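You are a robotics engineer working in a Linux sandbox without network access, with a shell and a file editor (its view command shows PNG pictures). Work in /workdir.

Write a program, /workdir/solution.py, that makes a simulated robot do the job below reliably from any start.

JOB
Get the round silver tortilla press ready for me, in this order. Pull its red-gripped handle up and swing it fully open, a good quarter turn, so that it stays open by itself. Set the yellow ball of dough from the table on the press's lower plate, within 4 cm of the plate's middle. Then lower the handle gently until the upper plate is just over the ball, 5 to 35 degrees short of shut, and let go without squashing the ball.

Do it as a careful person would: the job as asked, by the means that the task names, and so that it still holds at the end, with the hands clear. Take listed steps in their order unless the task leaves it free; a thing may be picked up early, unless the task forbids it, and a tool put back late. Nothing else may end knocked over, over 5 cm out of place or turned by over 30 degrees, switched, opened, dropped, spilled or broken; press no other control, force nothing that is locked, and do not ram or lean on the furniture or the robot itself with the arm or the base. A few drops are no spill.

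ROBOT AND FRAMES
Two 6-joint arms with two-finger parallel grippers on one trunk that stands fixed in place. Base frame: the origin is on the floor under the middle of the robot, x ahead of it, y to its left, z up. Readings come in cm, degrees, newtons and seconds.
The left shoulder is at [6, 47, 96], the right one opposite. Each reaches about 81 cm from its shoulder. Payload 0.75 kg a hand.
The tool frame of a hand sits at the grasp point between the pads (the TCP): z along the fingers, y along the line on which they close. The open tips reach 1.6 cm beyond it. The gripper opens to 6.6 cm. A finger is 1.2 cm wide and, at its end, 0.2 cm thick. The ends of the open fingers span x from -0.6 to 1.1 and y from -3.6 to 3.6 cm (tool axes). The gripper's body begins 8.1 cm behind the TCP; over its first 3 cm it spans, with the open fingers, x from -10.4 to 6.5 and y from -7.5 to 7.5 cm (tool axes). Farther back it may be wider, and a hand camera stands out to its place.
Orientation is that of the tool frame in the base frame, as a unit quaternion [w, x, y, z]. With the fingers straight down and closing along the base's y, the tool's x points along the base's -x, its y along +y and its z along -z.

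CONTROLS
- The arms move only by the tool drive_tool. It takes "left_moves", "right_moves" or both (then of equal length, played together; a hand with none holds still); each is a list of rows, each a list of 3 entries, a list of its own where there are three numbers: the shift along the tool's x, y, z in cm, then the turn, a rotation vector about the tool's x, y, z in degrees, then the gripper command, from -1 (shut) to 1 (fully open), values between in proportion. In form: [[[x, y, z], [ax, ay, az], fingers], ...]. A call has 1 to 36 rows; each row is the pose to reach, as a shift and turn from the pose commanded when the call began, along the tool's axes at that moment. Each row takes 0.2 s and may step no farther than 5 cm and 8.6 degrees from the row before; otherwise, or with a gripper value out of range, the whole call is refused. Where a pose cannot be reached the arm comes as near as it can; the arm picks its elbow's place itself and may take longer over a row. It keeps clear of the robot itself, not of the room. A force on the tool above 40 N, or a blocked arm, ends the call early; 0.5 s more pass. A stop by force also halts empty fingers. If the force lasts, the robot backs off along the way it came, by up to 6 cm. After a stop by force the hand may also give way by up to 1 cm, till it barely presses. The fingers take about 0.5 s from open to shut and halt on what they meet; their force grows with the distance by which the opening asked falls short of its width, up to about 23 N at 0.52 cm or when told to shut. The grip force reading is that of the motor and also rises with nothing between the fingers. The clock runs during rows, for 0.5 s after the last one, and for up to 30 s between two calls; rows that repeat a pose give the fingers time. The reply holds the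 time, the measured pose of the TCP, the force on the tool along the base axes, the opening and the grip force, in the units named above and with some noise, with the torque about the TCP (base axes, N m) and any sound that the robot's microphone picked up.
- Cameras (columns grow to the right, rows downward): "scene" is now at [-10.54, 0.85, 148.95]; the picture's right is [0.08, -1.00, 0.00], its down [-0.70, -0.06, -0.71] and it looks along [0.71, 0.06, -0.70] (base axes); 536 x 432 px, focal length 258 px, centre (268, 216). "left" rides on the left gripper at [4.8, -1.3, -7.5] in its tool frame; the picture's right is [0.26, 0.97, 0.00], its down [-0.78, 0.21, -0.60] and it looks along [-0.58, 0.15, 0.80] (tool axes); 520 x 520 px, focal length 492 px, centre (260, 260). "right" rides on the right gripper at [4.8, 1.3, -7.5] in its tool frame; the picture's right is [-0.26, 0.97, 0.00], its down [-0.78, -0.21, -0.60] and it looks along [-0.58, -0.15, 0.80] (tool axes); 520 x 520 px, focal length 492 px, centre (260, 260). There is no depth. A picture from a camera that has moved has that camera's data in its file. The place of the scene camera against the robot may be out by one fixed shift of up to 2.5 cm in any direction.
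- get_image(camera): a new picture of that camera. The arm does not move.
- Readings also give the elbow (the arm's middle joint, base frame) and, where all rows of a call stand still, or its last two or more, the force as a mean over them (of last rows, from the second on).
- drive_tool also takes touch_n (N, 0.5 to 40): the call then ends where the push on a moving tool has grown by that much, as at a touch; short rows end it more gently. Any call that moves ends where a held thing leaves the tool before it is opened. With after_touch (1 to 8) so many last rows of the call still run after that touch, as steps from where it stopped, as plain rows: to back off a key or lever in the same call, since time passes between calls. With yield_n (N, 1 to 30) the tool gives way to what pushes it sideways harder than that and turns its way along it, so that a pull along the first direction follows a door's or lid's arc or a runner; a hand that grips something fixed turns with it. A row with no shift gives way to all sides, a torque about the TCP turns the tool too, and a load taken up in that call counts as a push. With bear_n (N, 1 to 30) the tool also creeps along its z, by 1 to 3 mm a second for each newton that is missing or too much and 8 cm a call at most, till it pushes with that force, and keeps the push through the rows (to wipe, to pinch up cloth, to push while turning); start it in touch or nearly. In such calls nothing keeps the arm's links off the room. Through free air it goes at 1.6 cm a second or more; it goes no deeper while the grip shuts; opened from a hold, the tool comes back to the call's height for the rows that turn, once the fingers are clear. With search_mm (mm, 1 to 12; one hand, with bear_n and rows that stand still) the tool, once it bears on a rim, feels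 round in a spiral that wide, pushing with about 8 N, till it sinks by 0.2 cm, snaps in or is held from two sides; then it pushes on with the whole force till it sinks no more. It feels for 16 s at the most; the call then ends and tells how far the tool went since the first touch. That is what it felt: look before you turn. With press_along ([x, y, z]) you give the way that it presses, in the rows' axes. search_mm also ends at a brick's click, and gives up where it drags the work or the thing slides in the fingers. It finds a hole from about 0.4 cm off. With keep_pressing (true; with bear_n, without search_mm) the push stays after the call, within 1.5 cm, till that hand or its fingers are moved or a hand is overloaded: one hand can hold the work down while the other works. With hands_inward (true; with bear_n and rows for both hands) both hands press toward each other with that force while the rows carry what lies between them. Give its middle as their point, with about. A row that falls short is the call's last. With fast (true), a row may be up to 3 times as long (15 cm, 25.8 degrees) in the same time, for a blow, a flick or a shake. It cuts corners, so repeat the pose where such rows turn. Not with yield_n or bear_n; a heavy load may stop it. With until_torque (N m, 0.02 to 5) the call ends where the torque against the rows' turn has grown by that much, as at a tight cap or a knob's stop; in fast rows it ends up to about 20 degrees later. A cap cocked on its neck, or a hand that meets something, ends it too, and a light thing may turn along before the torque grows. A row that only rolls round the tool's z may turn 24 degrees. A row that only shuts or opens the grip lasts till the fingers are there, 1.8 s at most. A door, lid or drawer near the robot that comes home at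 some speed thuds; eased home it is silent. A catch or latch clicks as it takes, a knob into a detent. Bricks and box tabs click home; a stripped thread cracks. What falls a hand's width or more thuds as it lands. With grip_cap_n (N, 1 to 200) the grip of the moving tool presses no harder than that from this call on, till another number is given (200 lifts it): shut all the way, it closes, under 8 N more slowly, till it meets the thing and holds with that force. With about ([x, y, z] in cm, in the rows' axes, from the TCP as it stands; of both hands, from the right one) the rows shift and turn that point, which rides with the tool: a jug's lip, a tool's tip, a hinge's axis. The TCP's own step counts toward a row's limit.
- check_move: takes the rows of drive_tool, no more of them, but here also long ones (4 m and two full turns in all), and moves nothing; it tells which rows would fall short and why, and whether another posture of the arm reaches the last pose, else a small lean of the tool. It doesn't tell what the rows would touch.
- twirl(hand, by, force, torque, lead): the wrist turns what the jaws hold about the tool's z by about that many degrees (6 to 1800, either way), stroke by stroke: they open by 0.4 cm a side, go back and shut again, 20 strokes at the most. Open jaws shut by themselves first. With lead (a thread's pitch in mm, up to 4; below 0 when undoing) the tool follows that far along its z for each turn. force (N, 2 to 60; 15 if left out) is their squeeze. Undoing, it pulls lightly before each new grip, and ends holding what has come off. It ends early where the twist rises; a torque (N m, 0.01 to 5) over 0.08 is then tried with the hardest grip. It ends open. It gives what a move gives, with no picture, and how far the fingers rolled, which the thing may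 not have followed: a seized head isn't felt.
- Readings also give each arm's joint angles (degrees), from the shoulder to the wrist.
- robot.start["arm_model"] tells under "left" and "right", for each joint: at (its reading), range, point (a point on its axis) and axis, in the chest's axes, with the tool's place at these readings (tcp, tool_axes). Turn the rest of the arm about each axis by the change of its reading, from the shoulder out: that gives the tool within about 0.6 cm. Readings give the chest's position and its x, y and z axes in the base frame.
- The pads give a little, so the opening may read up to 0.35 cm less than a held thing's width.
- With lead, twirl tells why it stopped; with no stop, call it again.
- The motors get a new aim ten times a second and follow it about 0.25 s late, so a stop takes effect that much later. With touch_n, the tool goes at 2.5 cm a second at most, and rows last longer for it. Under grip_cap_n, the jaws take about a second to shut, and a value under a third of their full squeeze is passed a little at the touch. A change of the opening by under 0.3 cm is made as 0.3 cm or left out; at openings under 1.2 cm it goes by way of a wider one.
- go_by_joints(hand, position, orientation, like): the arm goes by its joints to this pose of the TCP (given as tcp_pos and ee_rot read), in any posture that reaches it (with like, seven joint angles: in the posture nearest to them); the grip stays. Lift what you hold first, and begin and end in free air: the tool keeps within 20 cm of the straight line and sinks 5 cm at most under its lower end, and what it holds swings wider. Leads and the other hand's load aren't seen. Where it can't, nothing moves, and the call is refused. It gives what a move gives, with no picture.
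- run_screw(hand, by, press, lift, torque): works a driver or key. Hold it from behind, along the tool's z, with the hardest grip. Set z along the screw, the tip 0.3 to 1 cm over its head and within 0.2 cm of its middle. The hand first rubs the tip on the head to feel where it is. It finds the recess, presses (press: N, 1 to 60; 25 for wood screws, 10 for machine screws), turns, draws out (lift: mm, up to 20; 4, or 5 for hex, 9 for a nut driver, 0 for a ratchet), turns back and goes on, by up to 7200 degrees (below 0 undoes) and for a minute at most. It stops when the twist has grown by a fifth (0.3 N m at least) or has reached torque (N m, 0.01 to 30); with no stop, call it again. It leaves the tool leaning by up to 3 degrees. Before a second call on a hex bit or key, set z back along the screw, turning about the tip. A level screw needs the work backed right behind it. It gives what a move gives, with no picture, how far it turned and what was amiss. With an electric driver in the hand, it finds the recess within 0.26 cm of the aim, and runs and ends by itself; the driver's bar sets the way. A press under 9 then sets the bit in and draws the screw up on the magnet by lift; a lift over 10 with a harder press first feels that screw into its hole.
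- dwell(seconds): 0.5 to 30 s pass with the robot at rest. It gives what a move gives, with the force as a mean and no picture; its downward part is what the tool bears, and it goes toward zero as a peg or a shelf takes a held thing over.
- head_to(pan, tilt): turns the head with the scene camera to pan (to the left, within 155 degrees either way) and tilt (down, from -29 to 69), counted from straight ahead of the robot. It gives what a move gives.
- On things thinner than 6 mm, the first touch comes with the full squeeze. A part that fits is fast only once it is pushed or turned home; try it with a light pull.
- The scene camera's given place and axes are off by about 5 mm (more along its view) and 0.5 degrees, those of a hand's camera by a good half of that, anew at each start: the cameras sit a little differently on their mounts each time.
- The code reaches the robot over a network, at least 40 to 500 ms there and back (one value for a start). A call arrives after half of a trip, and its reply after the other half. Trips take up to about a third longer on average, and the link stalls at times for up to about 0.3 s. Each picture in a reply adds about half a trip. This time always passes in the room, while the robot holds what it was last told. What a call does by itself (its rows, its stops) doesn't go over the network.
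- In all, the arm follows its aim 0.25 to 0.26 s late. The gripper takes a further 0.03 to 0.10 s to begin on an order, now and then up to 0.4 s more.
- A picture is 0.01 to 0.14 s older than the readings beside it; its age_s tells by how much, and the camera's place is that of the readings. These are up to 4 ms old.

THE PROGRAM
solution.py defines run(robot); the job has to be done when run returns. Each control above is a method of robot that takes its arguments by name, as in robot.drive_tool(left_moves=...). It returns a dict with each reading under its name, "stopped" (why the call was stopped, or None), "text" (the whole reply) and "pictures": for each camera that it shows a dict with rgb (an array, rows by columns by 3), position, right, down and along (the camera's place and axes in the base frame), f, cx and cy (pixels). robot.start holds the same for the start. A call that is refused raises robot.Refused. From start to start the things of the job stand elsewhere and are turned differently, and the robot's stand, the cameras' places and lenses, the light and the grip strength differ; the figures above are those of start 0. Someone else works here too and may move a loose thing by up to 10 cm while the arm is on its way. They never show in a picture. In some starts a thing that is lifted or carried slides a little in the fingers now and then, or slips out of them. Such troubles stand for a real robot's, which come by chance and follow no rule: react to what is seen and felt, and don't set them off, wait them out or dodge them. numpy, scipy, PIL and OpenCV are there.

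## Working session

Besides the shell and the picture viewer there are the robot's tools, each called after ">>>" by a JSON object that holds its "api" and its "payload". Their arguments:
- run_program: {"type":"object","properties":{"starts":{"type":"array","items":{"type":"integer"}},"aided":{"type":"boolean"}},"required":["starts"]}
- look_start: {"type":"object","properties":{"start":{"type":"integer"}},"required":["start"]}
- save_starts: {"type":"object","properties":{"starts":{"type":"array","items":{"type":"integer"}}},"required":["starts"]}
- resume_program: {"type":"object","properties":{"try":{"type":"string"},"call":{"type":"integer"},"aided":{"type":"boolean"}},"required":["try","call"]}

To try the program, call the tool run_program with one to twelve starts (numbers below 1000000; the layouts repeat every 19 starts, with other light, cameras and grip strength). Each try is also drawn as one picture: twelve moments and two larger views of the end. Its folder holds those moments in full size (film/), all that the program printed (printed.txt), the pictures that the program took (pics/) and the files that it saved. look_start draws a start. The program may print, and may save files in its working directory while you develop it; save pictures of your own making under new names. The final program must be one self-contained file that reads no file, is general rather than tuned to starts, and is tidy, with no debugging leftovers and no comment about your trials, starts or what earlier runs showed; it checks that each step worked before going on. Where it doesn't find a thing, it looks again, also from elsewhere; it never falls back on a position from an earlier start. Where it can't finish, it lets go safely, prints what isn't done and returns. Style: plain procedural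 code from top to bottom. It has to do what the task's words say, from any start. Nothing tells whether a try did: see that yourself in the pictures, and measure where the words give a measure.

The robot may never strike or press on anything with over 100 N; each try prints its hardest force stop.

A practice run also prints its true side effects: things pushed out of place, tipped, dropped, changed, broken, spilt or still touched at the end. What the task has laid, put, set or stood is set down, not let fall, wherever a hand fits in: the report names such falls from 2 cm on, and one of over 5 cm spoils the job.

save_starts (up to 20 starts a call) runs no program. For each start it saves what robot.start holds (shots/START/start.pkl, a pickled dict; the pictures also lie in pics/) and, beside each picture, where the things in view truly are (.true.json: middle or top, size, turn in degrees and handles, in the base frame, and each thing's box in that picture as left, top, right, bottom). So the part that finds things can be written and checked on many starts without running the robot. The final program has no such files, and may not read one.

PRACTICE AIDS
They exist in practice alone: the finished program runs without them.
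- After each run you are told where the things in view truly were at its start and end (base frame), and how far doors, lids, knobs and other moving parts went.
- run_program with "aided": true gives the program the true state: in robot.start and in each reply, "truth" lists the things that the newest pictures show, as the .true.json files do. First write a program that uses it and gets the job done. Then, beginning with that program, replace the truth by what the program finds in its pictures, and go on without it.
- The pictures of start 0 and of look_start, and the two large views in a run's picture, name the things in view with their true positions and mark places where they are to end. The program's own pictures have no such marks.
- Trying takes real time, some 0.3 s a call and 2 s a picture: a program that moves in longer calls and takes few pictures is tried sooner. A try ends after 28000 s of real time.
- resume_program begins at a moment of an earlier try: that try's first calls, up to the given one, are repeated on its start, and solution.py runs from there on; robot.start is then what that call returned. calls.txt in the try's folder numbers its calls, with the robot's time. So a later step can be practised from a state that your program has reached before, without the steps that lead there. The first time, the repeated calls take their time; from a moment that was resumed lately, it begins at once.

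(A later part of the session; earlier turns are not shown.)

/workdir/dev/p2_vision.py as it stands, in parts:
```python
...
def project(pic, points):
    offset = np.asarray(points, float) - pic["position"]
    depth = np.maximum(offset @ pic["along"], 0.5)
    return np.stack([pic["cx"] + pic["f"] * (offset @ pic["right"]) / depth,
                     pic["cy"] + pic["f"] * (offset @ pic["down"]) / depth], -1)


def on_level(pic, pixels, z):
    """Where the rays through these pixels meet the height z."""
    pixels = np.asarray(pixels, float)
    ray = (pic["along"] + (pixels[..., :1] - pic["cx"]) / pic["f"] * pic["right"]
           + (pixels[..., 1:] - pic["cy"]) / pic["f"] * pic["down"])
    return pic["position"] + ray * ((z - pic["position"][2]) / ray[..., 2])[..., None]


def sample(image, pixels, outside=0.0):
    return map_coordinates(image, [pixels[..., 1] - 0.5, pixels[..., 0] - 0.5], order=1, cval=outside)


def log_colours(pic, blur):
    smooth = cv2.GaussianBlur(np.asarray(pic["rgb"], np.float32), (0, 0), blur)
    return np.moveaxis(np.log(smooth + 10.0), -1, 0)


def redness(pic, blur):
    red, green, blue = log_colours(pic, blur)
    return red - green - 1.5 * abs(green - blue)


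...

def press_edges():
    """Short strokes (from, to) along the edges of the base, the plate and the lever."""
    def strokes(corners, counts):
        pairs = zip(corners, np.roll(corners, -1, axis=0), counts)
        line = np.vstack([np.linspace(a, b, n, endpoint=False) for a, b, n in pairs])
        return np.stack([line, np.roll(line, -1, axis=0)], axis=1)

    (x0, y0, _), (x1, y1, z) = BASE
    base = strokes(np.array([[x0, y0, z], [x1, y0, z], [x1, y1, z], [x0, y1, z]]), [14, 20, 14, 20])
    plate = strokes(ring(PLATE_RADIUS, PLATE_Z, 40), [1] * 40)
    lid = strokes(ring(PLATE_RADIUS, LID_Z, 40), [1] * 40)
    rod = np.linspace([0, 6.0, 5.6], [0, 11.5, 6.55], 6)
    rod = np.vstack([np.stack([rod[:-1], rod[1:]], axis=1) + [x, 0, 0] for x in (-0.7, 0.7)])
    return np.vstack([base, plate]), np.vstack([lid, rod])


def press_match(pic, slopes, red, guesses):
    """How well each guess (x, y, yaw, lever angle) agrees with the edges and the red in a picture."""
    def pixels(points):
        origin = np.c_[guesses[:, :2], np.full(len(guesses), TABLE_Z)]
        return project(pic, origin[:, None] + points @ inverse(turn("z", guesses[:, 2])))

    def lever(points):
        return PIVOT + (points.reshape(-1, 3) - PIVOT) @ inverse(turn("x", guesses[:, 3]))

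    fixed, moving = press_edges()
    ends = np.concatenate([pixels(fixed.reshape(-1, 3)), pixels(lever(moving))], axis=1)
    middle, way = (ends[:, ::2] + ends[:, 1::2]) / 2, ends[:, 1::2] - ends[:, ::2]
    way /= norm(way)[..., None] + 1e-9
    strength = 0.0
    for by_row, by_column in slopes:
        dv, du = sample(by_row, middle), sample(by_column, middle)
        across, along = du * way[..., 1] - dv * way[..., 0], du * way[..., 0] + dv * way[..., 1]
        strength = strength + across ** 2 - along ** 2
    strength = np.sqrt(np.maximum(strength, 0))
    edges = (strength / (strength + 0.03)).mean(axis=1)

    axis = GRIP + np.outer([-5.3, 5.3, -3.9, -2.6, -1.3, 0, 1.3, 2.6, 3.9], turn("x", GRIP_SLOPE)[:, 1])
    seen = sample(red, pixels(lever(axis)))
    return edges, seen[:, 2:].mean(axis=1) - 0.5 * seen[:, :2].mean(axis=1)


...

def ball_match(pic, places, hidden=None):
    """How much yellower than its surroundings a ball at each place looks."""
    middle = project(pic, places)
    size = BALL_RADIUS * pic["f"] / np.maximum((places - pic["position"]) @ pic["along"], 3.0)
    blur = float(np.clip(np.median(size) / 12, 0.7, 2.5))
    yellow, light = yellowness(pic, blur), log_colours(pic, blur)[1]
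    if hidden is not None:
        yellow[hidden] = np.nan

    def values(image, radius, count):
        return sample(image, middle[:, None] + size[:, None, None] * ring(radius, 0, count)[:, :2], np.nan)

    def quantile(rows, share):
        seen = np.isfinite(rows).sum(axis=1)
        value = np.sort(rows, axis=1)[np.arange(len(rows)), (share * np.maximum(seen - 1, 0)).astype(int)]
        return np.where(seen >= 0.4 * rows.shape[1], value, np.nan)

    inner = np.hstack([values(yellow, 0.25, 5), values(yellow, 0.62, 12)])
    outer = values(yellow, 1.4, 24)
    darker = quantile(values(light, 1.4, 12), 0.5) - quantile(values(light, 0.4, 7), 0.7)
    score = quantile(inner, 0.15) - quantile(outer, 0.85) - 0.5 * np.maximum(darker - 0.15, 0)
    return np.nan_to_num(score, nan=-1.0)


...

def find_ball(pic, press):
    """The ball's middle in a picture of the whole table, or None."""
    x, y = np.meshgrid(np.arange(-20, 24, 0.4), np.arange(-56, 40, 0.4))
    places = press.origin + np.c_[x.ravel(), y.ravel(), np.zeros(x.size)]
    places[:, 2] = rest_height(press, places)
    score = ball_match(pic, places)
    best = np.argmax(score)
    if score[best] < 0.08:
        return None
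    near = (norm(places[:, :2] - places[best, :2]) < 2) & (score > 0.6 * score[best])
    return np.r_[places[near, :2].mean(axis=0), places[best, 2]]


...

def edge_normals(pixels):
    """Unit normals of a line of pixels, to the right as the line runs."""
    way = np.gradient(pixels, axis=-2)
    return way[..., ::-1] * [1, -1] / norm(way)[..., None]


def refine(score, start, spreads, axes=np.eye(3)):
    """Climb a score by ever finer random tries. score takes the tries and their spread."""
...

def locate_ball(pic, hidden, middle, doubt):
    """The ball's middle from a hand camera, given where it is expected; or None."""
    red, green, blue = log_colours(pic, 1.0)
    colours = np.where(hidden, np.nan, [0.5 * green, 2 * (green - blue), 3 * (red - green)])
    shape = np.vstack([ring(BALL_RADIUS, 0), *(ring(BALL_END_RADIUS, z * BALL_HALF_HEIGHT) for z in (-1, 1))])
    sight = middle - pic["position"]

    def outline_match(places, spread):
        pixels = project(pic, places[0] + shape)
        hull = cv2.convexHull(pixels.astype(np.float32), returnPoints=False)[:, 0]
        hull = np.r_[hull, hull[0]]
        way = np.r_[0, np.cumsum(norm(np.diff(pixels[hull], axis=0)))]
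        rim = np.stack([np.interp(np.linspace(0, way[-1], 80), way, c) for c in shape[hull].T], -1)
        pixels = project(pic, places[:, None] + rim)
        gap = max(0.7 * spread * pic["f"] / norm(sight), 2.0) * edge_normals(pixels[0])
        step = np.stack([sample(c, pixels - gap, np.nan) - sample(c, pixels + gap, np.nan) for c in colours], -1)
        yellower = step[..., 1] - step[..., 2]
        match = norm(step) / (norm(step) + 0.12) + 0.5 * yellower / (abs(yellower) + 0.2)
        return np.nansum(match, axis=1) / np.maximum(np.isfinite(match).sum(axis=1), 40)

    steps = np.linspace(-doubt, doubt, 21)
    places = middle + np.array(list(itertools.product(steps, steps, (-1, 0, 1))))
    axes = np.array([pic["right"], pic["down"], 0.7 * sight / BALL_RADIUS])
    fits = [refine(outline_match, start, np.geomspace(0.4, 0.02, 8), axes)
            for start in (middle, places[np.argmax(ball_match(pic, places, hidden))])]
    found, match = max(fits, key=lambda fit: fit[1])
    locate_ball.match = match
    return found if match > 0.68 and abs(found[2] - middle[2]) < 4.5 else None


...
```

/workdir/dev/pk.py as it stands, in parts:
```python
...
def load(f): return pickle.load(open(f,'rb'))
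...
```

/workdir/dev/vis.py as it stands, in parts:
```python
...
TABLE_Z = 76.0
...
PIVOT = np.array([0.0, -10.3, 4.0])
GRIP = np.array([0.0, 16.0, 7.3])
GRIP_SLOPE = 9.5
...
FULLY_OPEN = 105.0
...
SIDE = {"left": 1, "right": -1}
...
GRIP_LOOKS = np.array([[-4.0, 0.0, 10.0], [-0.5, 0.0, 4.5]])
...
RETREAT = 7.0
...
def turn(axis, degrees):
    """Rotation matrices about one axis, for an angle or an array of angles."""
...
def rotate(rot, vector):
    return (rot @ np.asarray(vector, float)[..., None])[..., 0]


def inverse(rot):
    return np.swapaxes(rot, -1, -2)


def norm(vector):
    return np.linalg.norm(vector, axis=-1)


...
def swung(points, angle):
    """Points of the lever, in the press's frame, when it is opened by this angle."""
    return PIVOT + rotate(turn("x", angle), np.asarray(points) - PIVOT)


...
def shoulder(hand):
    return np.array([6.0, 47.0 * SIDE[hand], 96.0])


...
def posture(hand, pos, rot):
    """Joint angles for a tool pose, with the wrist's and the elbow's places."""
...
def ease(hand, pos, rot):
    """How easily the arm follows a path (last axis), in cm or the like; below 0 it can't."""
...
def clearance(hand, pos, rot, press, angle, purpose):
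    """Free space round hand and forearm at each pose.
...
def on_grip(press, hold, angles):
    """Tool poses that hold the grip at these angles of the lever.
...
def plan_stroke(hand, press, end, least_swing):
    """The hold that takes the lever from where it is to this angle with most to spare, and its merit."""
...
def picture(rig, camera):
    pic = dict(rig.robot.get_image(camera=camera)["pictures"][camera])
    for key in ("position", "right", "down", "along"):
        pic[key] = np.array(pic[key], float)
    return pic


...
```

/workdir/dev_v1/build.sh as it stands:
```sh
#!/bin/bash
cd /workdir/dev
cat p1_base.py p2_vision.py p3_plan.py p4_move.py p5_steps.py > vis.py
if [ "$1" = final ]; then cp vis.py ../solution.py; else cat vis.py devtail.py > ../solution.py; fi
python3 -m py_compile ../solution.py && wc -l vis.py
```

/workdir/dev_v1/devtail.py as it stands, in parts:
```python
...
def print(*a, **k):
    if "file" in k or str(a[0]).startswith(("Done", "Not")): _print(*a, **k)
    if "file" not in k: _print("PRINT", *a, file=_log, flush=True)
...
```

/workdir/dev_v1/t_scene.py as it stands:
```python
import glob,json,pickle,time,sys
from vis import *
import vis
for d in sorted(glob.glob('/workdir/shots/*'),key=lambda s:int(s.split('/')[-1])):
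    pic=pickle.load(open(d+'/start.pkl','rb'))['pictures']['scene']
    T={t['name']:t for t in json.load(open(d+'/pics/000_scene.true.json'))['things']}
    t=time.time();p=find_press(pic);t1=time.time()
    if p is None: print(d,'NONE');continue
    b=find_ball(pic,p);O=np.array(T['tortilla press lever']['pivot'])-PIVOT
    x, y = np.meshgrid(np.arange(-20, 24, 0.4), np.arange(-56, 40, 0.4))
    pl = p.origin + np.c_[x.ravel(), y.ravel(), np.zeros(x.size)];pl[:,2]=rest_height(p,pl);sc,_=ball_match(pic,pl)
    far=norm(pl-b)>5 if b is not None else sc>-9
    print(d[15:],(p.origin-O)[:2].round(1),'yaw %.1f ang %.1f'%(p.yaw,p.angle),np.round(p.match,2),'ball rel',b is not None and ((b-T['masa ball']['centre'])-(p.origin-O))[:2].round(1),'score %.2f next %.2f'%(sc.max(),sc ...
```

```bash
cd /workdir/dev; python3 - <<'EOF'
s=open('p2_vision.py').read()
a=s.index('def press_match(');b=s.index('def ball_match(')
s=s[:a]+'''def press_match(pic, slopes, red, glare, guesses):
    """How well each guess (x, y, yaw, lever angle) agrees with the edges and the red in a picture."""
    def pixels(points):
        origin = np.c_[guesses[:, :2], np.full(len(guesses), TABLE_Z)]
        return project(pic, origin[:, None] + points @ inverse(turn("z", guesses[:, 2])))

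    def lever(points):
        return PIVOT + (points.reshape(-1, 3) - PIVOT) @ inverse(turn("x", guesses[:, 3]))

    fixed, moving = press_edges()
    ends = np.concatenate([pixels(fixed.reshape(-1, 3)), pixels(lever(moving))], axis=1)
    middle, way = (ends[:, ::2] + ends[:, 1::2]) / 2, ends[:, 1::2] - ends[:, ::2]
    way /= norm(way)[..., None] + 1e-9
    strength = 0.0
    for by_row, by_column in slopes:
        dv, du = sample(by_row, middle), sample(by_column, middle)
        across, along = du * way[..., 1] - dv * way[..., 0], du * way[..., 0] + dv * way[..., 1]
        strength = strength + across ** 2 - along ** 2
    strength = np.sqrt(np.maximum(strength, 0))
    edges = np.maximum(strength / (strength + 0.03), 0.25 * sample(glare, middle)).mean(axis=1)

    spots = [(x, y, 0) for x in (0, -2.8, 2.8) for y in np.linspace(-3.9, 3.9, 7)] + [(0, -5.3, 0), (0, 5.3, 0)]
    seen = sample(red, pixels(lever(GRIP + rotate(turn("x", GRIP_SLOPE), spots))))
    return edges + 0.3 * (seen[:, :7].mean(axis=1) - seen[:, 7:21].mean(axis=1) - 0.5 * seen[:, 21:].mean(axis=1))


def find_press(pic, known=None):
    """The press and its lever's angle in a picture taken from above, or None."""
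    red = np.clip(redness(pic, 0.7) / 0.6, 0, 1)
    glare = np.clip((np.min(log_colours(pic, 1.0), axis=0) - 5.48) / 0.07, 0, 1)
    count, _, stats, centres = cv2.connectedComponentsWithStats((red > 0.55).astype(np.uint8))
    yaws = np.arange(-180, 180, 4.0) if known is None else known.yaw + np.arange(-20, 21, 2.0)
    angles = np.arange(0, FULLY_OPEN + 1, 7.5 if known is None else 2.5)
    yaw, angle = (grid.ravel() for grid in np.meshgrid(yaws, angles))
    grip = rotate(turn("z", yaw), swung(GRIP, angle))
    guesses = [np.empty((0, 4))]
    if known is not None:
        guesses.append(np.c_[np.tile(known.origin[:2], (len(yaw), 1)), yaw, angle])
    for i in range(1, count):
        origin = on_level(pic, centres[i] + 0.5, TABLE_Z + grip[:, 2]) - grip
        area = stats[i, cv2.CC_STAT_AREA] * (norm(origin + grip - pic["position"]) / pic["f"]) ** 2
        likely = (area > 7) & (area < 60) & (abs(origin[:, 0] - 45) < 30) & (abs(origin[:, 1]) < 50)
        if known is not None:
            likely &= norm(origin[:, :2] - known.origin[:2]) < 15
        guesses.append(np.c_[origin[:, :2], yaw, angle][likely])
    guesses = np.vstack(guesses)
    if not len(guesses):
        return None

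    def slopes_at(blur):
        r, g, b = log_colours(pic, blur)
        return [np.gradient(0.6 * g), np.gradient(1.5 * (r - b))]

    def match(tries, _):
        beyond = np.maximum(abs(tries[:, 3] - FULLY_OPEN / 2) - FULLY_OPEN / 2 - 2, 0)
        return press_match(pic, slopes, red, glare, tries) - 0.01 * beyond

    slopes = slopes_at(0.9)
    ranked = guesses[np.argsort(-press_match(pic, slopes_at(1.5), red, glare, guesses))]
    fits = [refine(match, guess, np.geomspace(1.0, 0.08, 7), np.diag([0.7, 0.7, 2, 2.5])) for guess in ranked[:4]]
    (x, y, yaw, angle), score = max(fits, key=lambda fit: fit[1])
    if score < 0.5:
        return None
    return SimpleNamespace(origin=np.array([x, y, TABLE_Z]), yaw=yaw, angle=angle if angle > 4 else 0.0, match=score)


'''+s[b:]
# move helpers up
a=s.index('def edge_normals(');b=s.index('def locate_ball(')
h=s[a:b];s=s[:a]+s[b:]
s=s.replace('def press_edges(',h+'def press_edges(')
s=s.replace('match > 0.68','match > 0.7')
s=s.replace('''def find_ball(pic, press):
    """The ball's middle in a picture of the whole table, or None."""
    x, y = np.meshgrid(np.arange(-20, 24, 0.4), np.arange(-56, 40, 0.4))''','''def find_ball(pic, press, hidden=None):
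    """The ball's middle in a picture of the table round the press, or None."""
    x, y = np.meshgrid(np.arange(-17, 20, 0.4), np.arange(-52, 22, 0.4))''')
s=s.replace("score = ball_match(pic, places)\n","score = ball_match(pic, places, hidden)\n")
open('p2_vision.py','w').write(s)
s=open('t_scene.py').read()
s=s.replace("np.arange(-20, 24, 0.4), np.arange(-56, 40, 0.4)","np.arange(-17, 20, 0.4), np.arange(-52, 22, 0.4)").replace("sc,_=","sc=")
open('t_scene.py','w').write(s)
EOF
./build.sh; python3 t_scene.py; cat > t_press.py <<'EOF'
import pickle,glob,sys
from vis import *
for f in sorted(glob.glob(sys.argv[1])):
    n,a,r,T=pickle.load(open(f,'rb'));p=find_press(*a);L=T.get('tortilla press lever')
    print(f[8:],L and L['now'],r and round(r.angle,1),p and ((p.origin-(np.array(L['pivot'])-PIVOT))[:2].round(1),round(p.yaw,1),round(p.angle,1),round(p.match,2)))
EOF
python3 t_press.py '../runs/01*/find_press_*.pkl'
```

```text
1034 vis.py
0 [2.  2.6] yaw 0.1 ang 0.0 0.9 ball rel [-0.2 -0.8] score 0.16 next 0.03 [ 0. 20.  2.] 0.4s
1 [0.1 1.9] yaw 0.3 ang 0.0 0.88 ball rel [-0.4 -0.7] score 0.13 next 0.02 [ 9. 16.  2.] 0.4s
2 [0.5 2. ] yaw 0.3 ang 0.0 0.9 ball rel [-0.6 -0.6] score 0.16 next 0.01 [ 9. 14.  2.] 0.4s
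3 [ 0.9 -0.6] yaw -0.7 ang 0.0 0.89 ball rel [-0.3  0.1] score 0.15 next 0.01 [ 9. 17.  2.] 0.4s
4 [ 1.4 -1.2] yaw 1.9 ang 0.0 0.91 ball rel [-0.7 -0. ] score 0.17 next 0.01 [-9. 14.  2.] 0.5s
5 [ 2.3 -0.4] yaw 1.9 ang 0.0 0.89 ball rel [-0.8 -0. ] score 0.16 next 0.01 [-9. 19.  2.] 0.6s
6 [ 3.6 -0. ] yaw 0.3 ang 0.0 0.88 ball rel [-0.3 -1.2] score 0.13 next 0.01 [ 9. 17.  2.] 0.5s
7 [-0.4 -2. ] yaw -0.0 ang 0.0 0.85 ball rel [-0.7 -0.6] score 0.16 next 0.02 [ 9. 16.  2.] 0.5s
8 [2.2 1.4] yaw 0.8 ang 0.0 0.91 ball rel [-0.7 -0.2] score 0.17 next 0.03 [-0. 20.  2.] 0.4s
9 [ 1.9 -0.3] yaw 0.6 ang 0.0 0.87 ball rel [-0.3 -0.6] score 0.15 next 0.02 [ 9. 14.  2.] 0.3s
10 [ 0.8 -0.4] yaw -0.2 ang 0.0 0.85 ball rel [-0.8 -0.4] score 0.17 next 0.01 [17.  8.  2.] 0.4s
11 [ 2.2 -0.8] yaw -0.3 ang 0.0 0.9 ball rel [-1.  -0.2] score 0.15 next 0.01 [-9. 14.  2.] 0.5s
12 [0.6 0.3] yaw -1.6 ang 0.0 0.88 ball rel [-0.4 -0.7] score 0.14 next 0.01 [ 18. -36.   2.] 0.5s
13 [-0.3  1.4] yaw -1.5 ang 0.0 0.89 ball rel [-0.3 -0.3] score 0.13 next 0.01 [-12.   2.   2.] 0.6s
14 [-0.7 -1.5] yaw -1.1 ang 0.0 0.88 ball rel [-0.3  0.2] score 0.16 next 0.01 [-12.  -8.   2.] 0.6s
15 [ 1.2 -0.4] yaw 1.0 ang 0.0 0.86 ball rel [-0.4 -0.5] score 0.17 next 0.02 [16.  9.  2.] 0.5s
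16 [ 1.1 -2. ] yaw -0.5 ang 0.0 0.88 ball rel [-0.3 -0.3] score 0.15 next 0.01 [ 9. 15.  2.] 0.4s
17 [0.1 0. ] yaw 0.8 ang 0.0 0.88 ball rel [-0.4  0. ] score 0.17 next 0.01 [16.  9.  2.] 0.5s
18 [-1.9 -0.1] yaw 1.2 ang 0.0 0.9 ball rel [-0.7  0. ] score 0.14 next 0.01 [ 9. 16.  2.] 0.5s
19 [-0.   1.6] yaw -1.0 ang 0.0 0.62 ball rel False score 0.05 next 0.05 [ 13. -50.   2.] 0.4s
20 [2.9 0.9] yaw 0.1 ang 0.0 0.89 ball rel [-0.9 -0.5] score 0.14 next 0.01 [ 0. 20.  2.] 0.6s
21 [2.8 0.5] yaw 0.7 ang 0.0 0.88 ball rel [-0.5 -0.4] score 0.15 next 0.01 [ 0. 21.  2.] 0.5s
22 [0.4 1.1] yaw -1.5 ang 0.0 0.87 ball rel [-0.7  0.5] score 0.15 next 0.02 [-11.   9.   2.] 0.5s
23 [ 1.7 -2.4] yaw -0.4 ang 0.0 0.88 ball rel [-0.4  0.1] score 0.16 next 0.01 [ 9. 15.  2.] 0.5s
24 [2.5 2.2] yaw 0.3 ang 0.0 0.87 ball rel [-0.7 -0.7] score 0.14 next 0.01 [-8. 19.  2.] 0.3s
25 [1.6 0.3] yaw -0.6 ang 0.0 0.85 ball rel [-0.  -0.9] score 0.17 next 0.02 [ 9. 15.  2.] 0.3s
27 [ 2.6 -0.3] yaw -0.2 ang 0.0 0.89 ball rel [-1.  -0.2] score 0.14 next 0.01 [ 0. 21.  2.] 0.4s
28 [3.1 0.7] yaw 1.1 ang 0.0 0.91 ball rel [-0.9 -0.3] score 0.15 next 0.02 [-1. 11.  3.] 0.4s
29 [ 4.8 -0.3] yaw 1.0 ang 0.0 0.83 ball rel [-0.  -1.2] score 0.16 next 0.01 [ 9. 15.  2.] 0.3s
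30 [1.  1.3] yaw 0.5 ang 0.0 0.85 ball rel [-0.7 -0.4] score 0.15 next 0.03 [ 9. 16.  2.] 0.5s
31 [3.4 0.7] yaw 1.1 ang 0.0 0.89 ball rel [-0.2 -0.9] score 0.13 next 0.01 [-1. 20.  2.] 0.5s
32 [1.2 0.8] yaw -1.6 ang 0.0 0.87 ball rel [-0.9  0.1] score 0.16 next 0.02 [-17. -42.   2.] 0.5s
33 [2.1 0.5] yaw -0.6 ang 0.0 0.87 ball rel [-0.2 -0.3] score 0.15 next 0.02 [-5.  6.  4.] 0.4s
34 [ 0.7 -0.3] yaw 0.0 ang 0.0 0.83 ball rel [-0.3 -1.2] score 0.15 next 0.01 [ 9. 14.  2.] 0.3s
35 [ 2.7 -0.7] yaw 0.4 ang 0.0 0.9 ball rel [-0.6 -0.4] score 0.14 next 0.01 [-9. 14.  2.] 0.4s
36 [1.3 1. ] yaw 1.2 ang 0.0 0.86 ball rel [-0.2 -0.3] score 0.16 next 0.02 [ 9. 16.  2.] 0.4s
37 [2.  1.4] yaw 0.5 ang 0.0 0.87 ball rel [-0.4 -0.3] score 0.15 next 0.02 [ 9. 15.  2.] 0.4s
38 [-1.2  1.2] yaw 1.4 ang 0.0 0.88 ball rel [-0.1 -0.9] score 0.14 next 0.01 [-8. 19.  2.] 0.3s
39 [1.4 1. ] yaw 0.6 ang 0.0 0.89 ball rel [-0.6 -0.5] score 0.14 next 0.03 [-1. 19.  2.] 0.4s
010_start0/find_press_004.pkl -0.0 0.0 (array([2. , 2.6]), np.float64(0.6), 0.0, np.float64(0.9))
010_start0/find_press_024.pkl 98.3 101.8 (array([2. , 2.8]), np.float64(3.2), np.float64(100.4), np.float64(0.84))
010_start0/find_press_026.pkl 100.6 104.0 (array([1.9, 2.7]), np.float64(5.7), np.float64(104.0), np.float64(0.84))
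010_start0/find_press_032.pkl 105.0 105.9 (array([1.3, 2.6]), np.float64(2.1), np.float64(106.4), np.float64(0.94))
010_start0/find_press_033.pkl 105.0 106.1 (array([1.3, 2.6]), np.float64(1.9), np.float64(106.2), np.float64(0.95))
010_start0/find_press_059.pkl 105.0 105.9 (array([1.3, 2.7]), np.float64(1.8), np.float64(106.2), np.float64(0.95))
010_start0/find_press_060.pkl 105.0 105.9 (array([1.3, 2.6]), np.float64(2.0), np.float64(106.4), np.float64(0.95))
010_start0/find_press_102.pkl 17.5 16.3 (array([1.4, 2.6]), np.float64(-0.3), np.float64(17.6), np.float64(0.92))
011_start18/find_press_004.pkl -0.0 0.0 (array([-2.1, -0.7]), np.float64(-0.6), 0.0, np.float64(0.9))
011_start18/find_press_020.pkl 102.0 102.9 (array([-2.6, -0.3]), np.float64(2.1), np.float64(102.5), np.float64(0.88))
011_start18/find_press_022.pkl 102.8 103.8 (array([-2.5, -0.4]), np.float64(1.7), np.float64(103.7), np.float64(0.87))
011_start18/find_press_029.pkl 105.0 104.6 (array([-2.5, -0.3]), np.float64(0.1), np.float64(104.6), np.float64(1.0))
011_start18/find_press_030.pkl 105.0 104.9 (array([-2.5, -0.2]), np.float64(0.3), np.float64(104.7), np.float64(1.0))
011_start18/find_press_041.pkl 105.0 104.6 (array([-2.5, -0.2]), np.float64(0.4), np.float64(104.8), np.float64(1.0))
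011_start18/find_press_051.pkl 105.0 104.9 (array([-2.5, -0.3]), np.float64(0.2), np.float64(104.6), np.float64(1.0))
011_start18/find_press_077.pkl 105.0 104.7 (array([-2.5, -0.3]), np.float64(0.2), np.float64(104.6), np.float64(1.0))
011_start18/find_press_099.pkl 105.0 104.6 (array([-2.5, -0.3]), np.float64(0.2), np.float64(104.6), np.float64(1.0))
011_start18/find_press_100.pkl 105.0 104.8 (array([-2.5, -0.2]), np.float64(0.3), np.float64(104.7), np.float64(1.0))
011_start18/find_press_137.pkl 14.9 15.8 (array([-2.3, -0.5]), np.float64(-0.8), np.float64(14.2), np.float64(0.87))
011_start19/find_press_004.pkl -0.0 None (array([-0.1,  1.7]), np.float64(-0.7), 0.0, np.float64(0.6))
011_start19/find_press_006.pkl -0.0 None (array([-0.3,  1.8]), np.float64(-0.5), 0.0, np.float64(0.61))
011_start19/find_press_008.pkl -0.0 None (array([0.3, 1.7]), np.float64(-0.9), 0.0, np.float64(0.62))
011_start19/find_press_010.pkl -0.0 36.5 (array([24.3, 28.9]), np.float64(127.4), np.float64(36.4), np.float64(0.68))
011_start3/find_press_003.pkl -0.0 0.0 (array([ 0.9, -0.5]), np.float64(-0.6), 0.0, np.float64(0.89))
011_start3/find_press_019.pkl 81.1 81.2 (array([ 0.5, -0.7]), np.float64(0.2), np.float64(81.7), np.float64(0.73))
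011_start3/find_press_021.pkl 85.1 85.7 (array([ 0.5, -0.3]), np.float64(-1.7), np.float64(82.7), np.float64(0.76))
011_start3/find_press_028.pkl 85.2 85.4 (array([ 0.4, -0.4]), np.float64(-1.2), np.float64(85.5), np.float64(0.82))
011_start3/find_press_043.pkl 96.7 97.8 (array([ 0.6, -0.3]), np.float64(1.8), np.float64(97.5), np.float64(0.76))
011_start3/find_press_045.pkl 102.1 103.4 (array([ 0.5, -0.3]), np.float64(1.6), np.float64(102.4), np.float64(0.8))
011_start3/find_press_052.pkl 105.0 102.5 (array([0.1, 0.1]), np.float64(1.5), np.float64(104.7), np.float64(0.95))
011_start3/find_press_053.pkl 105.0 102.0 (array([0.5, 0.1]), np.float64(-0.4), np.float64(104.0), np.float64(0.94))
011_start3/find_press_055.pkl 105.0 101.9 (array([ 0.4, -0.3]), np.float64(-0.7), np.float64(103.3), np.float64(0.91))
011_start3/find_press_057.pkl 105.0 102.2 (array([ 0.4, -0.6]), np.float64(-0.1), np.float64(103.2), np.float64(0.98))
011_start3/find_press_059.pkl 105.0 102.2 (array([ 0.3, -0.2]), np.float64(-0.2), np.float64(103.2), np.float64(0.91))
011_start3/find_press_061.pkl 105.0 103.1 (array([0.4, 0.1]), np.float64(0.3), np.float64(103.5), np.float64(0.95))
011_start3/find_press_063.pkl 105.0 102.1 (array([ 0.7, -0.6]), np.float64(-0.9), np.float64(102.7), np.float64(0.97))
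011_start3/find_press_065.pkl 105.0 103.0 (array([ 0.4, -0.4]), np.float64(0.4), np.float64(103.5), np.float64(0.96))
011_start7/find_press_003.pkl -0.0 0.0 (array([-0.6, -1.8]), np.float64(-0.4), 0.0, np.float64(0.86))
011_start7/find_press_021.pkl -0.0 0.0 (array([-0.6, -1.9]), np.float64(-0.2), 0.0, np.float64(0.87))
011_start7/find_press_033.pkl 85.6 85.7 (array([-1.2, -2.3]), np.float64(-1.1), np.float64(85.7), np.float64(0.75))
011_start7/find_press_040.pkl 85.4 85.2 (array([-1.2, -2.3]), np.float64(-1.0), np.float64(85.2), np.float64(0.82))
011_start7/find_press_059.pkl 97.6 98.1 (array([-1.2, -1.6]), np.float64(0.3), np.float64(98.3), np.float64(0.7))
011_start7/find_press_061.pkl 102.5 103.8 (array([-1.1, -1.7]), np.float64(0.6), np.float64(103.8), np.float64(0.72))
011_start7/find_press_068.pkl 105.0 104.5 (array([-1.2, -1.9]), np.float64(-0.4), np.float64(104.2), np.float64(0.94))
011_start7/find_press_069.pkl 105.0 105.0 (array([-1.2, -1.7]), np.float64(-0.1), np.float64(104.9), np.float64(0.95))
011_start7/find_press_095.pkl 105.0 106.2 (array([-1.3, -1.5]), np.float64(1.0), np.float64(105.8), np.float64(0.94))
011_start7/find_press_096.pkl 105.0 105.7 (array([-1.3, -1.5]), np.float64(0.8), np.float64(105.7), np.float64(0.94))
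011_start7/find_press_135.pkl 15.5 13.6 (array([-1.1, -2. ]), np.float64(-1.2), np.float64(13.6), np.float64(0.88))
011_start8/find_press_003.pkl -0.0 0.0 (array([2.3, 1.6]), np.float64(1.2), 0.0, np.float64(0.91))
011_start8/find_press_016.pkl 80.3 82.0 (array([1.1, 1.3]), np.float64(23.0), np.float64(82.3), np.float64(0.55))
011_start8/find_press_018.pkl 83.4 84.6 (array([1.6, 1.1]), np.float64(26.7), np.float64(87.7), np.float64(0.55))
011_start8/find_press_025.pkl 83.8 84.7 (array([1.4, 1.3]), np.float64(1.0), np.float64(84.8), np.float64(0.83))
011_start8/find_press_040.pkl 97.0 98.1 (array([1.9, 1.4]), np.float64(3.5), np.float64(97.4), np.float64(0.8))
011_start8/find_press_042.pkl 102.3 103.1 (array([2. , 1.7]), np.float64(1.8), np.float64(103.4), np.float64(0.78))
011_start8/find_press_049.pkl 105.0 104.8 (array([1.5, 1.5]), np.float64(0.1), np.float64(104.5), np.float64(0.95))
011_start8/find_press_050.pkl 105.0 104.6 (array([1.5, 1.5]), np.float64(0.1), np.float64(104.6), np.float64(0.95))
011_start8/find_press_076.pkl 105.0 105.7 (array([1.5, 1.5]), np.float64(0.7), np.float64(104.7), np.float64(0.95))
011_start8/find_press_088.pkl 105.0 105.0 (array([1.5, 1.5]), np.float64(0.6), np.float64(104.7), np.float64(0.95))
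011_start8/find_press_098.pkl 105.0 104.9 (array([1.4, 1.5]), np.float64(0.6), np.float64(104.7), np.float64(0.95))
011_start8/find_press_111.pkl 105.0 105.0 (array([1.5, 1.7]), np.float64(1.0), np.float64(105.4), np.float64(0.95))
011_start8/find_press_123.pkl 105.0 105.0 (array([1.5, 1.6]), np.float64(0.9), np.float64(105.2), np.float64(0.95))
011_start8/find_press_135.pkl 105.0 104.7 (array([1.4, 1.5]), np.float64(0.5), np.float64(104.6), np.float64(0.95))
011_start8/find_press_145.pkl 105.0 104.9 (array([1.5, 1.5]), np.float64(0.1), np.float64(104.5), np.float64(0.95))
011_start9/find_press_004.pkl -0.0 0.0 (array([ 2.2, -0.3]), np.float64(-0.9), 0.0, np.float64(0.86))
011_start9/find_press_023.pkl -0.0 0.0 (array([ 2.2, -0.3]), np.float64(-0.7), 0.0, np.float64(0.86))
011_start9/find_press_038.pkl -0.0 0.0 (array([ 2.3, -0.4]), np.float64(0.1), 0.0, np.float64(0.86))
011_start9/find_press_053.pkl -0.0 0.0 (array([ 2.3, -0.3]), np.float64(-0.1), 0.0, np.float64(0.86))
011_start9/find_press_068.pkl -0.0 0.0 (array([ 2.2, -0.4]), np.float64(0.5), 0.0, np.float64(0.86))
011_start9/find_press_083.pkl 97.8 98.6 (array([ 1.1, -0.1]), np.float64(4.5), np.float64(98.5), np.float64(0.81))
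011_start9/find_press_085.pkl 102.7 103.5 (array([ 1.1, -0.1]), np.float64(5.7), np.float64(103.9), np.float64(0.83))
011_start9/find_press_092.pkl 105.0 105.5 (array([1., 0.]), np.float64(2.5), np.float64(105.0), np.float64(0.95))
011_start9/find_press_093.pkl 105.0 105.1 (array([ 1., -0.]), np.float64(2.6), np.float64(105.0), np.float64(0.96))
011_start9/find_press_103.pkl 105.0 105.5 (array([ 1., -0.]), np.float64(2.7), np.float64(105.1), np.float64(0.95))
```

```bash
cd /workdir/dev; cat > t_plan2.py <<'EOF'
from vis import *
import time,sys
def detail(hand,press,hold,end):
    stroke=np.linspace(press.angle,end,12);angles=np.r_[stroke[0],stroke[0],stroke,stroke[-1]]
    backs=np.vstack([GRIP_LOOKS,np.zeros((12,3)),[0,0,RETREAT]]);pos,rot=on_grip(press,hold,angles);pos=pos-rotate(rot,backs)
    fr=min(clearance(hand,pos[i],rot[i],press,a,'handle') for i,a in enumerate(angles))
    w=norm(posture(hand,pos,rot)[1]-shoulder(hand)).max()
    return 'e%.1f f%.1f w%.0f'%(ease(hand,pos,rot),fr,w)
for px,py in [(33,0),(38,0),(38,5),(38,-5),(43,0),(43,5),(43,-5),(48,-5),(51,-5),(46,8),(30,0)]:
    print('--',px,py)
    for a,b,ls in [(0,105,30),(0,86,30),(86,105,30),(105,17,45),(86,17,45)]:
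        p=SimpleNamespace(origin=np.array([px,py,76.]),yaw=0.,angle=float(a));out=''
        for h in SIDE:
            t=time.time();hold,m=plan_stroke(h,p,b,ls)[:2]
            out+=' | %s %5.1f %s %s'%(h[0],m,np.array(hold).tolist(),detail(h,p,hold,b)) if m>-9 else ' | %s  --'%h[0]
        print('%3d>%3d'%(a,b),out)
EOF
python3 t_plan2.py
```

```text
-- 33 0
  0>105  | l  -- | r   0.5 [45.0, -15.0, 0.0, 0.0, 0.0] e0.1 f1.4 w58
  0> 86  | l  -- | r   0.9 [45.0, -15.0, 0.0, 0.0, 0.0] e0.6 f1.4 w58
 86>105  | l  -- | r   3.5 [90.0, 7.5, 0.0, 0.0, 0.0] e7.1 f3.4 w39
105> 17  | l  -- | r   2.3 [67.5, -7.5, 0.0, 0.0, 0.0] e1.5 f2.3 w56
 86> 17  | l   1.8 [75.0, 7.5, 0.0, 0.0, 30.0] e3.3 f3.2 w56 | r   3.1 [52.5, 0.0, 0.0, 0.0, 0.0] e2.6 f5.3 w57
-- 38 0
  0>105  | l  -- | r   1.4 [52.5, -15.0, 0.0, -2.5, 0.0] e1.1 f2.0 w57
  0> 86  | l  -- | r   1.5 [52.5, -15.0, 0.0, -2.5, 0.0] e1.4 f2.0 w57
 86>105  | l  -- | r   3.5 [90.0, 7.5, 0.0, 0.0, 0.0] e7.5 f3.4 w40
105> 17  | l  -- | r   2.4 [67.5, 0.0, 0.0, -2.5, 0.0] e1.9 f2.7 w57
 86> 17  | l   1.8 [82.5, 15.0, 0.0, 0.0, 30.0] e3.1 f4.5 w57 | r   3.1 [60.0, -7.5, 0.0, 0.0, 0.0] e3.1 f3.2 w57
-- 38 5
  0>105  | l  -- | r  --
  0> 86  | l   0.6 [60.0, 15.0, 0.0, 0.0, 30.0] e1.8 f2.2 w58 | r  --
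 86>105  | l  -- | r   3.5 [90.0, 7.5, 0.0, 0.0, 0.0] e9.9 f3.4 w44
105> 17  | l  -- | r   2.2 [52.5, -15.0, 0.0, -2.5, 0.0] e2.0 f2.6 w57
 86> 17  | l   2.9 [82.5, 7.5, 0.0, 0.0, 10.0] e3.3 f3.4 w56 | r   2.2 [52.5, -15.0, 0.0, -2.5, 0.0] e2.2 f2.6 w57
-- 38 -5
  0>105  | l  -- | r   1.2 [60.0, -7.5, 0.0, 0.0, 0.0] e0.6 f1.3 w56
  0> 86  | l  -- | r   1.4 [52.5, -15.0, 0.0, 2.0, 10.0] e2.3 f2.3 w56
 86>105  | l  -- | r   3.5 [90.0, 7.5, 0.0, 0.0, 0.0] e5.2 f3.4 w35
105> 17  | l  -- | r   2.8 [75.0, 7.5, 0.0, 0.0, 0.0] e2.0 f4.3 w58
 86> 17  | l   0.5 [90.0, 0.0, 0.0, 2.0, 30.0] e1.6 f1.8 w58 | r   3.4 [75.0, 0.0, 180.0, 0.0, 0.0] e3.0 f3.8 w55
-- 43 0
  0>105  | l  -- | r   0.7 [60.0, -15.0, 0.0, -2.5, 0.0] e0.4 f1.7 w58
  0> 86  | l   0.1 [75.0, 0.0, 0.0, 2.0, 30.0] e1.2 f1.6 w59 | r   0.7 [60.0, -15.0, 0.0, -2.5, 0.0] e0.4 f1.7 w58
 86>105  | l  -- | r   3.5 [90.0, 7.5, 0.0, 0.0, 0.0] e8.3 f3.4 w42
105> 17  | l  -- | r   2.1 [60.0, -15.0, 0.0, 0.0, 0.0] e1.7 f2.2 w57
 86> 17  | l   2.2 [90.0, 7.5, 0.0, 0.0, 20.0] e2.2 f3.1 w58 | r   2.4 [60.0, -7.5, 0.0, -2.5, 0.0] e2.5 f2.7 w56
-- 43 5
  0>105  | l  -- | r  --
  0> 86  | l   1.2 [67.5, 7.5, 0.0, 2.0, 30.0] e2.8 f2.9 w57 | r  --
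 86>105  | l  -- | r   3.5 [90.0, 7.5, 0.0, 0.0, 0.0] e10.7 f3.4 w46
105> 17  | l  -- | r   1.2 [52.5, -15.0, 0.0, -2.5, 0.0] e1.0 f2.6 w59
 86> 17  | l   3.0 [90.0, 7.5, 0.0, 0.0, 10.0] e4.2 f3.3 w56 | r   1.3 [52.5, -15.0, 0.0, -2.5, 0.0] e1.0 f2.6 w59
-- 43 -5
  0>105  | l  -- | r   1.3 [67.5, -15.0, 0.0, 0.0, 0.0] e2.2 f1.3 w56
  0> 86  | l  -- | r   2.0 [60.0, -7.5, 0.0, 0.0, 0.0] e1.3 f2.8 w58
 86>105  | l  -- | r   3.5 [90.0, 7.5, 0.0, 0.0, 0.0] e6.1 f3.4 w37
105> 17  | l  -- | r   3.0 [75.0, 7.5, 0.0, -2.5, 0.0] e2.6 f3.1 w57
 86> 17  | l   0.2 [90.0, 0.0, 0.0, 0.0, 30.0] e0.6 f1.3 w59 | r   3.4 [75.0, 0.0, 180.0, 0.0, 0.0] e2.6 f3.8 w57
-- 48 -5
  0>105  | l  -- | r   0.8 [67.5, -7.5, 0.0, -2.5, 0.0] e0.5 f1.0 w58
  0> 86  | l  -- | r   0.8 [60.0, -15.0, 0.0, 0.0, 0.0] e0.2 f2.2 w58
 86>105  | l  -- | r   3.5 [90.0, 7.5, 0.0, 0.0, 0.0] e7.4 f3.4 w40
105> 17  | l  -- | r   2.0 [75.0, -7.5, 0.0, 2.0, 0.0] e1.4 f2.3 w58
 86> 17  | l  -- | r   2.6 [67.5, -7.5, 0.0, 2.0, 0.0] e2.0 f3.0 w58
-- 51 -5
  0>105  | l  -- | r   0.2 [30.0, -30.0, 180.0, 0.0, 0.0] e0.1 f1.9 w59
  0> 86  | l  -- | r   0.2 [30.0, -30.0, 180.0, 0.0, 0.0] e0.1 f1.9 w59
 86>105  | l  -- | r   3.5 [90.0, 7.5, 0.0, 0.0, 0.0] e7.5 f3.4 w42
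105> 17  | l  -- | r   1.7 [75.0, 0.0, 0.0, -2.5, 0.0] e1.8 f1.8 w58
 86> 17  | l  -- | r   2.6 [67.5, 0.0, 0.0, -2.5, 0.0] e2.4 f2.7 w57
-- 46 8
  0>105  | l  -- | r  --
  0> 86  | l   1.7 [67.5, 0.0, 0.0, 2.0, 20.0] e2.6 f2.8 w57 | r  --
 86>105  | l  -- | r   3.6 [90.0, 0.0, 180.0, 0.0, 0.0] e2.5 f3.3 w49
105> 17  | l  -- | r  --
 86> 17  | l   3.5 [90.0, 7.5, 0.0, 0.0, 0.0] e3.1 f3.4 w57 | r  --
-- 30 0
  0>105  | l  -- | r  --
  0> 86  | l  -- | r  -0.7 [30.0, -7.5, 180.0, 0.0, 20.0] e0.0 f1.7 w60
 86>105  | l  -- | r   3.5 [90.0, 7.5, 0.0, 0.0, 0.0] e7.1 f3.4 w39
105> 17  | l  -- | r   2.4 [67.5, 0.0, 0.0, 0.0, 0.0] e1.6 f2.8 w58
 86> 17  | l   1.6 [82.5, 7.5, 0.0, 2.0, 20.0] e2.2 f2.6 w58 | r   3.2 [60.0, 0.0, 0.0, 0.0, 0.0] e2.5 f3.7 w57
```

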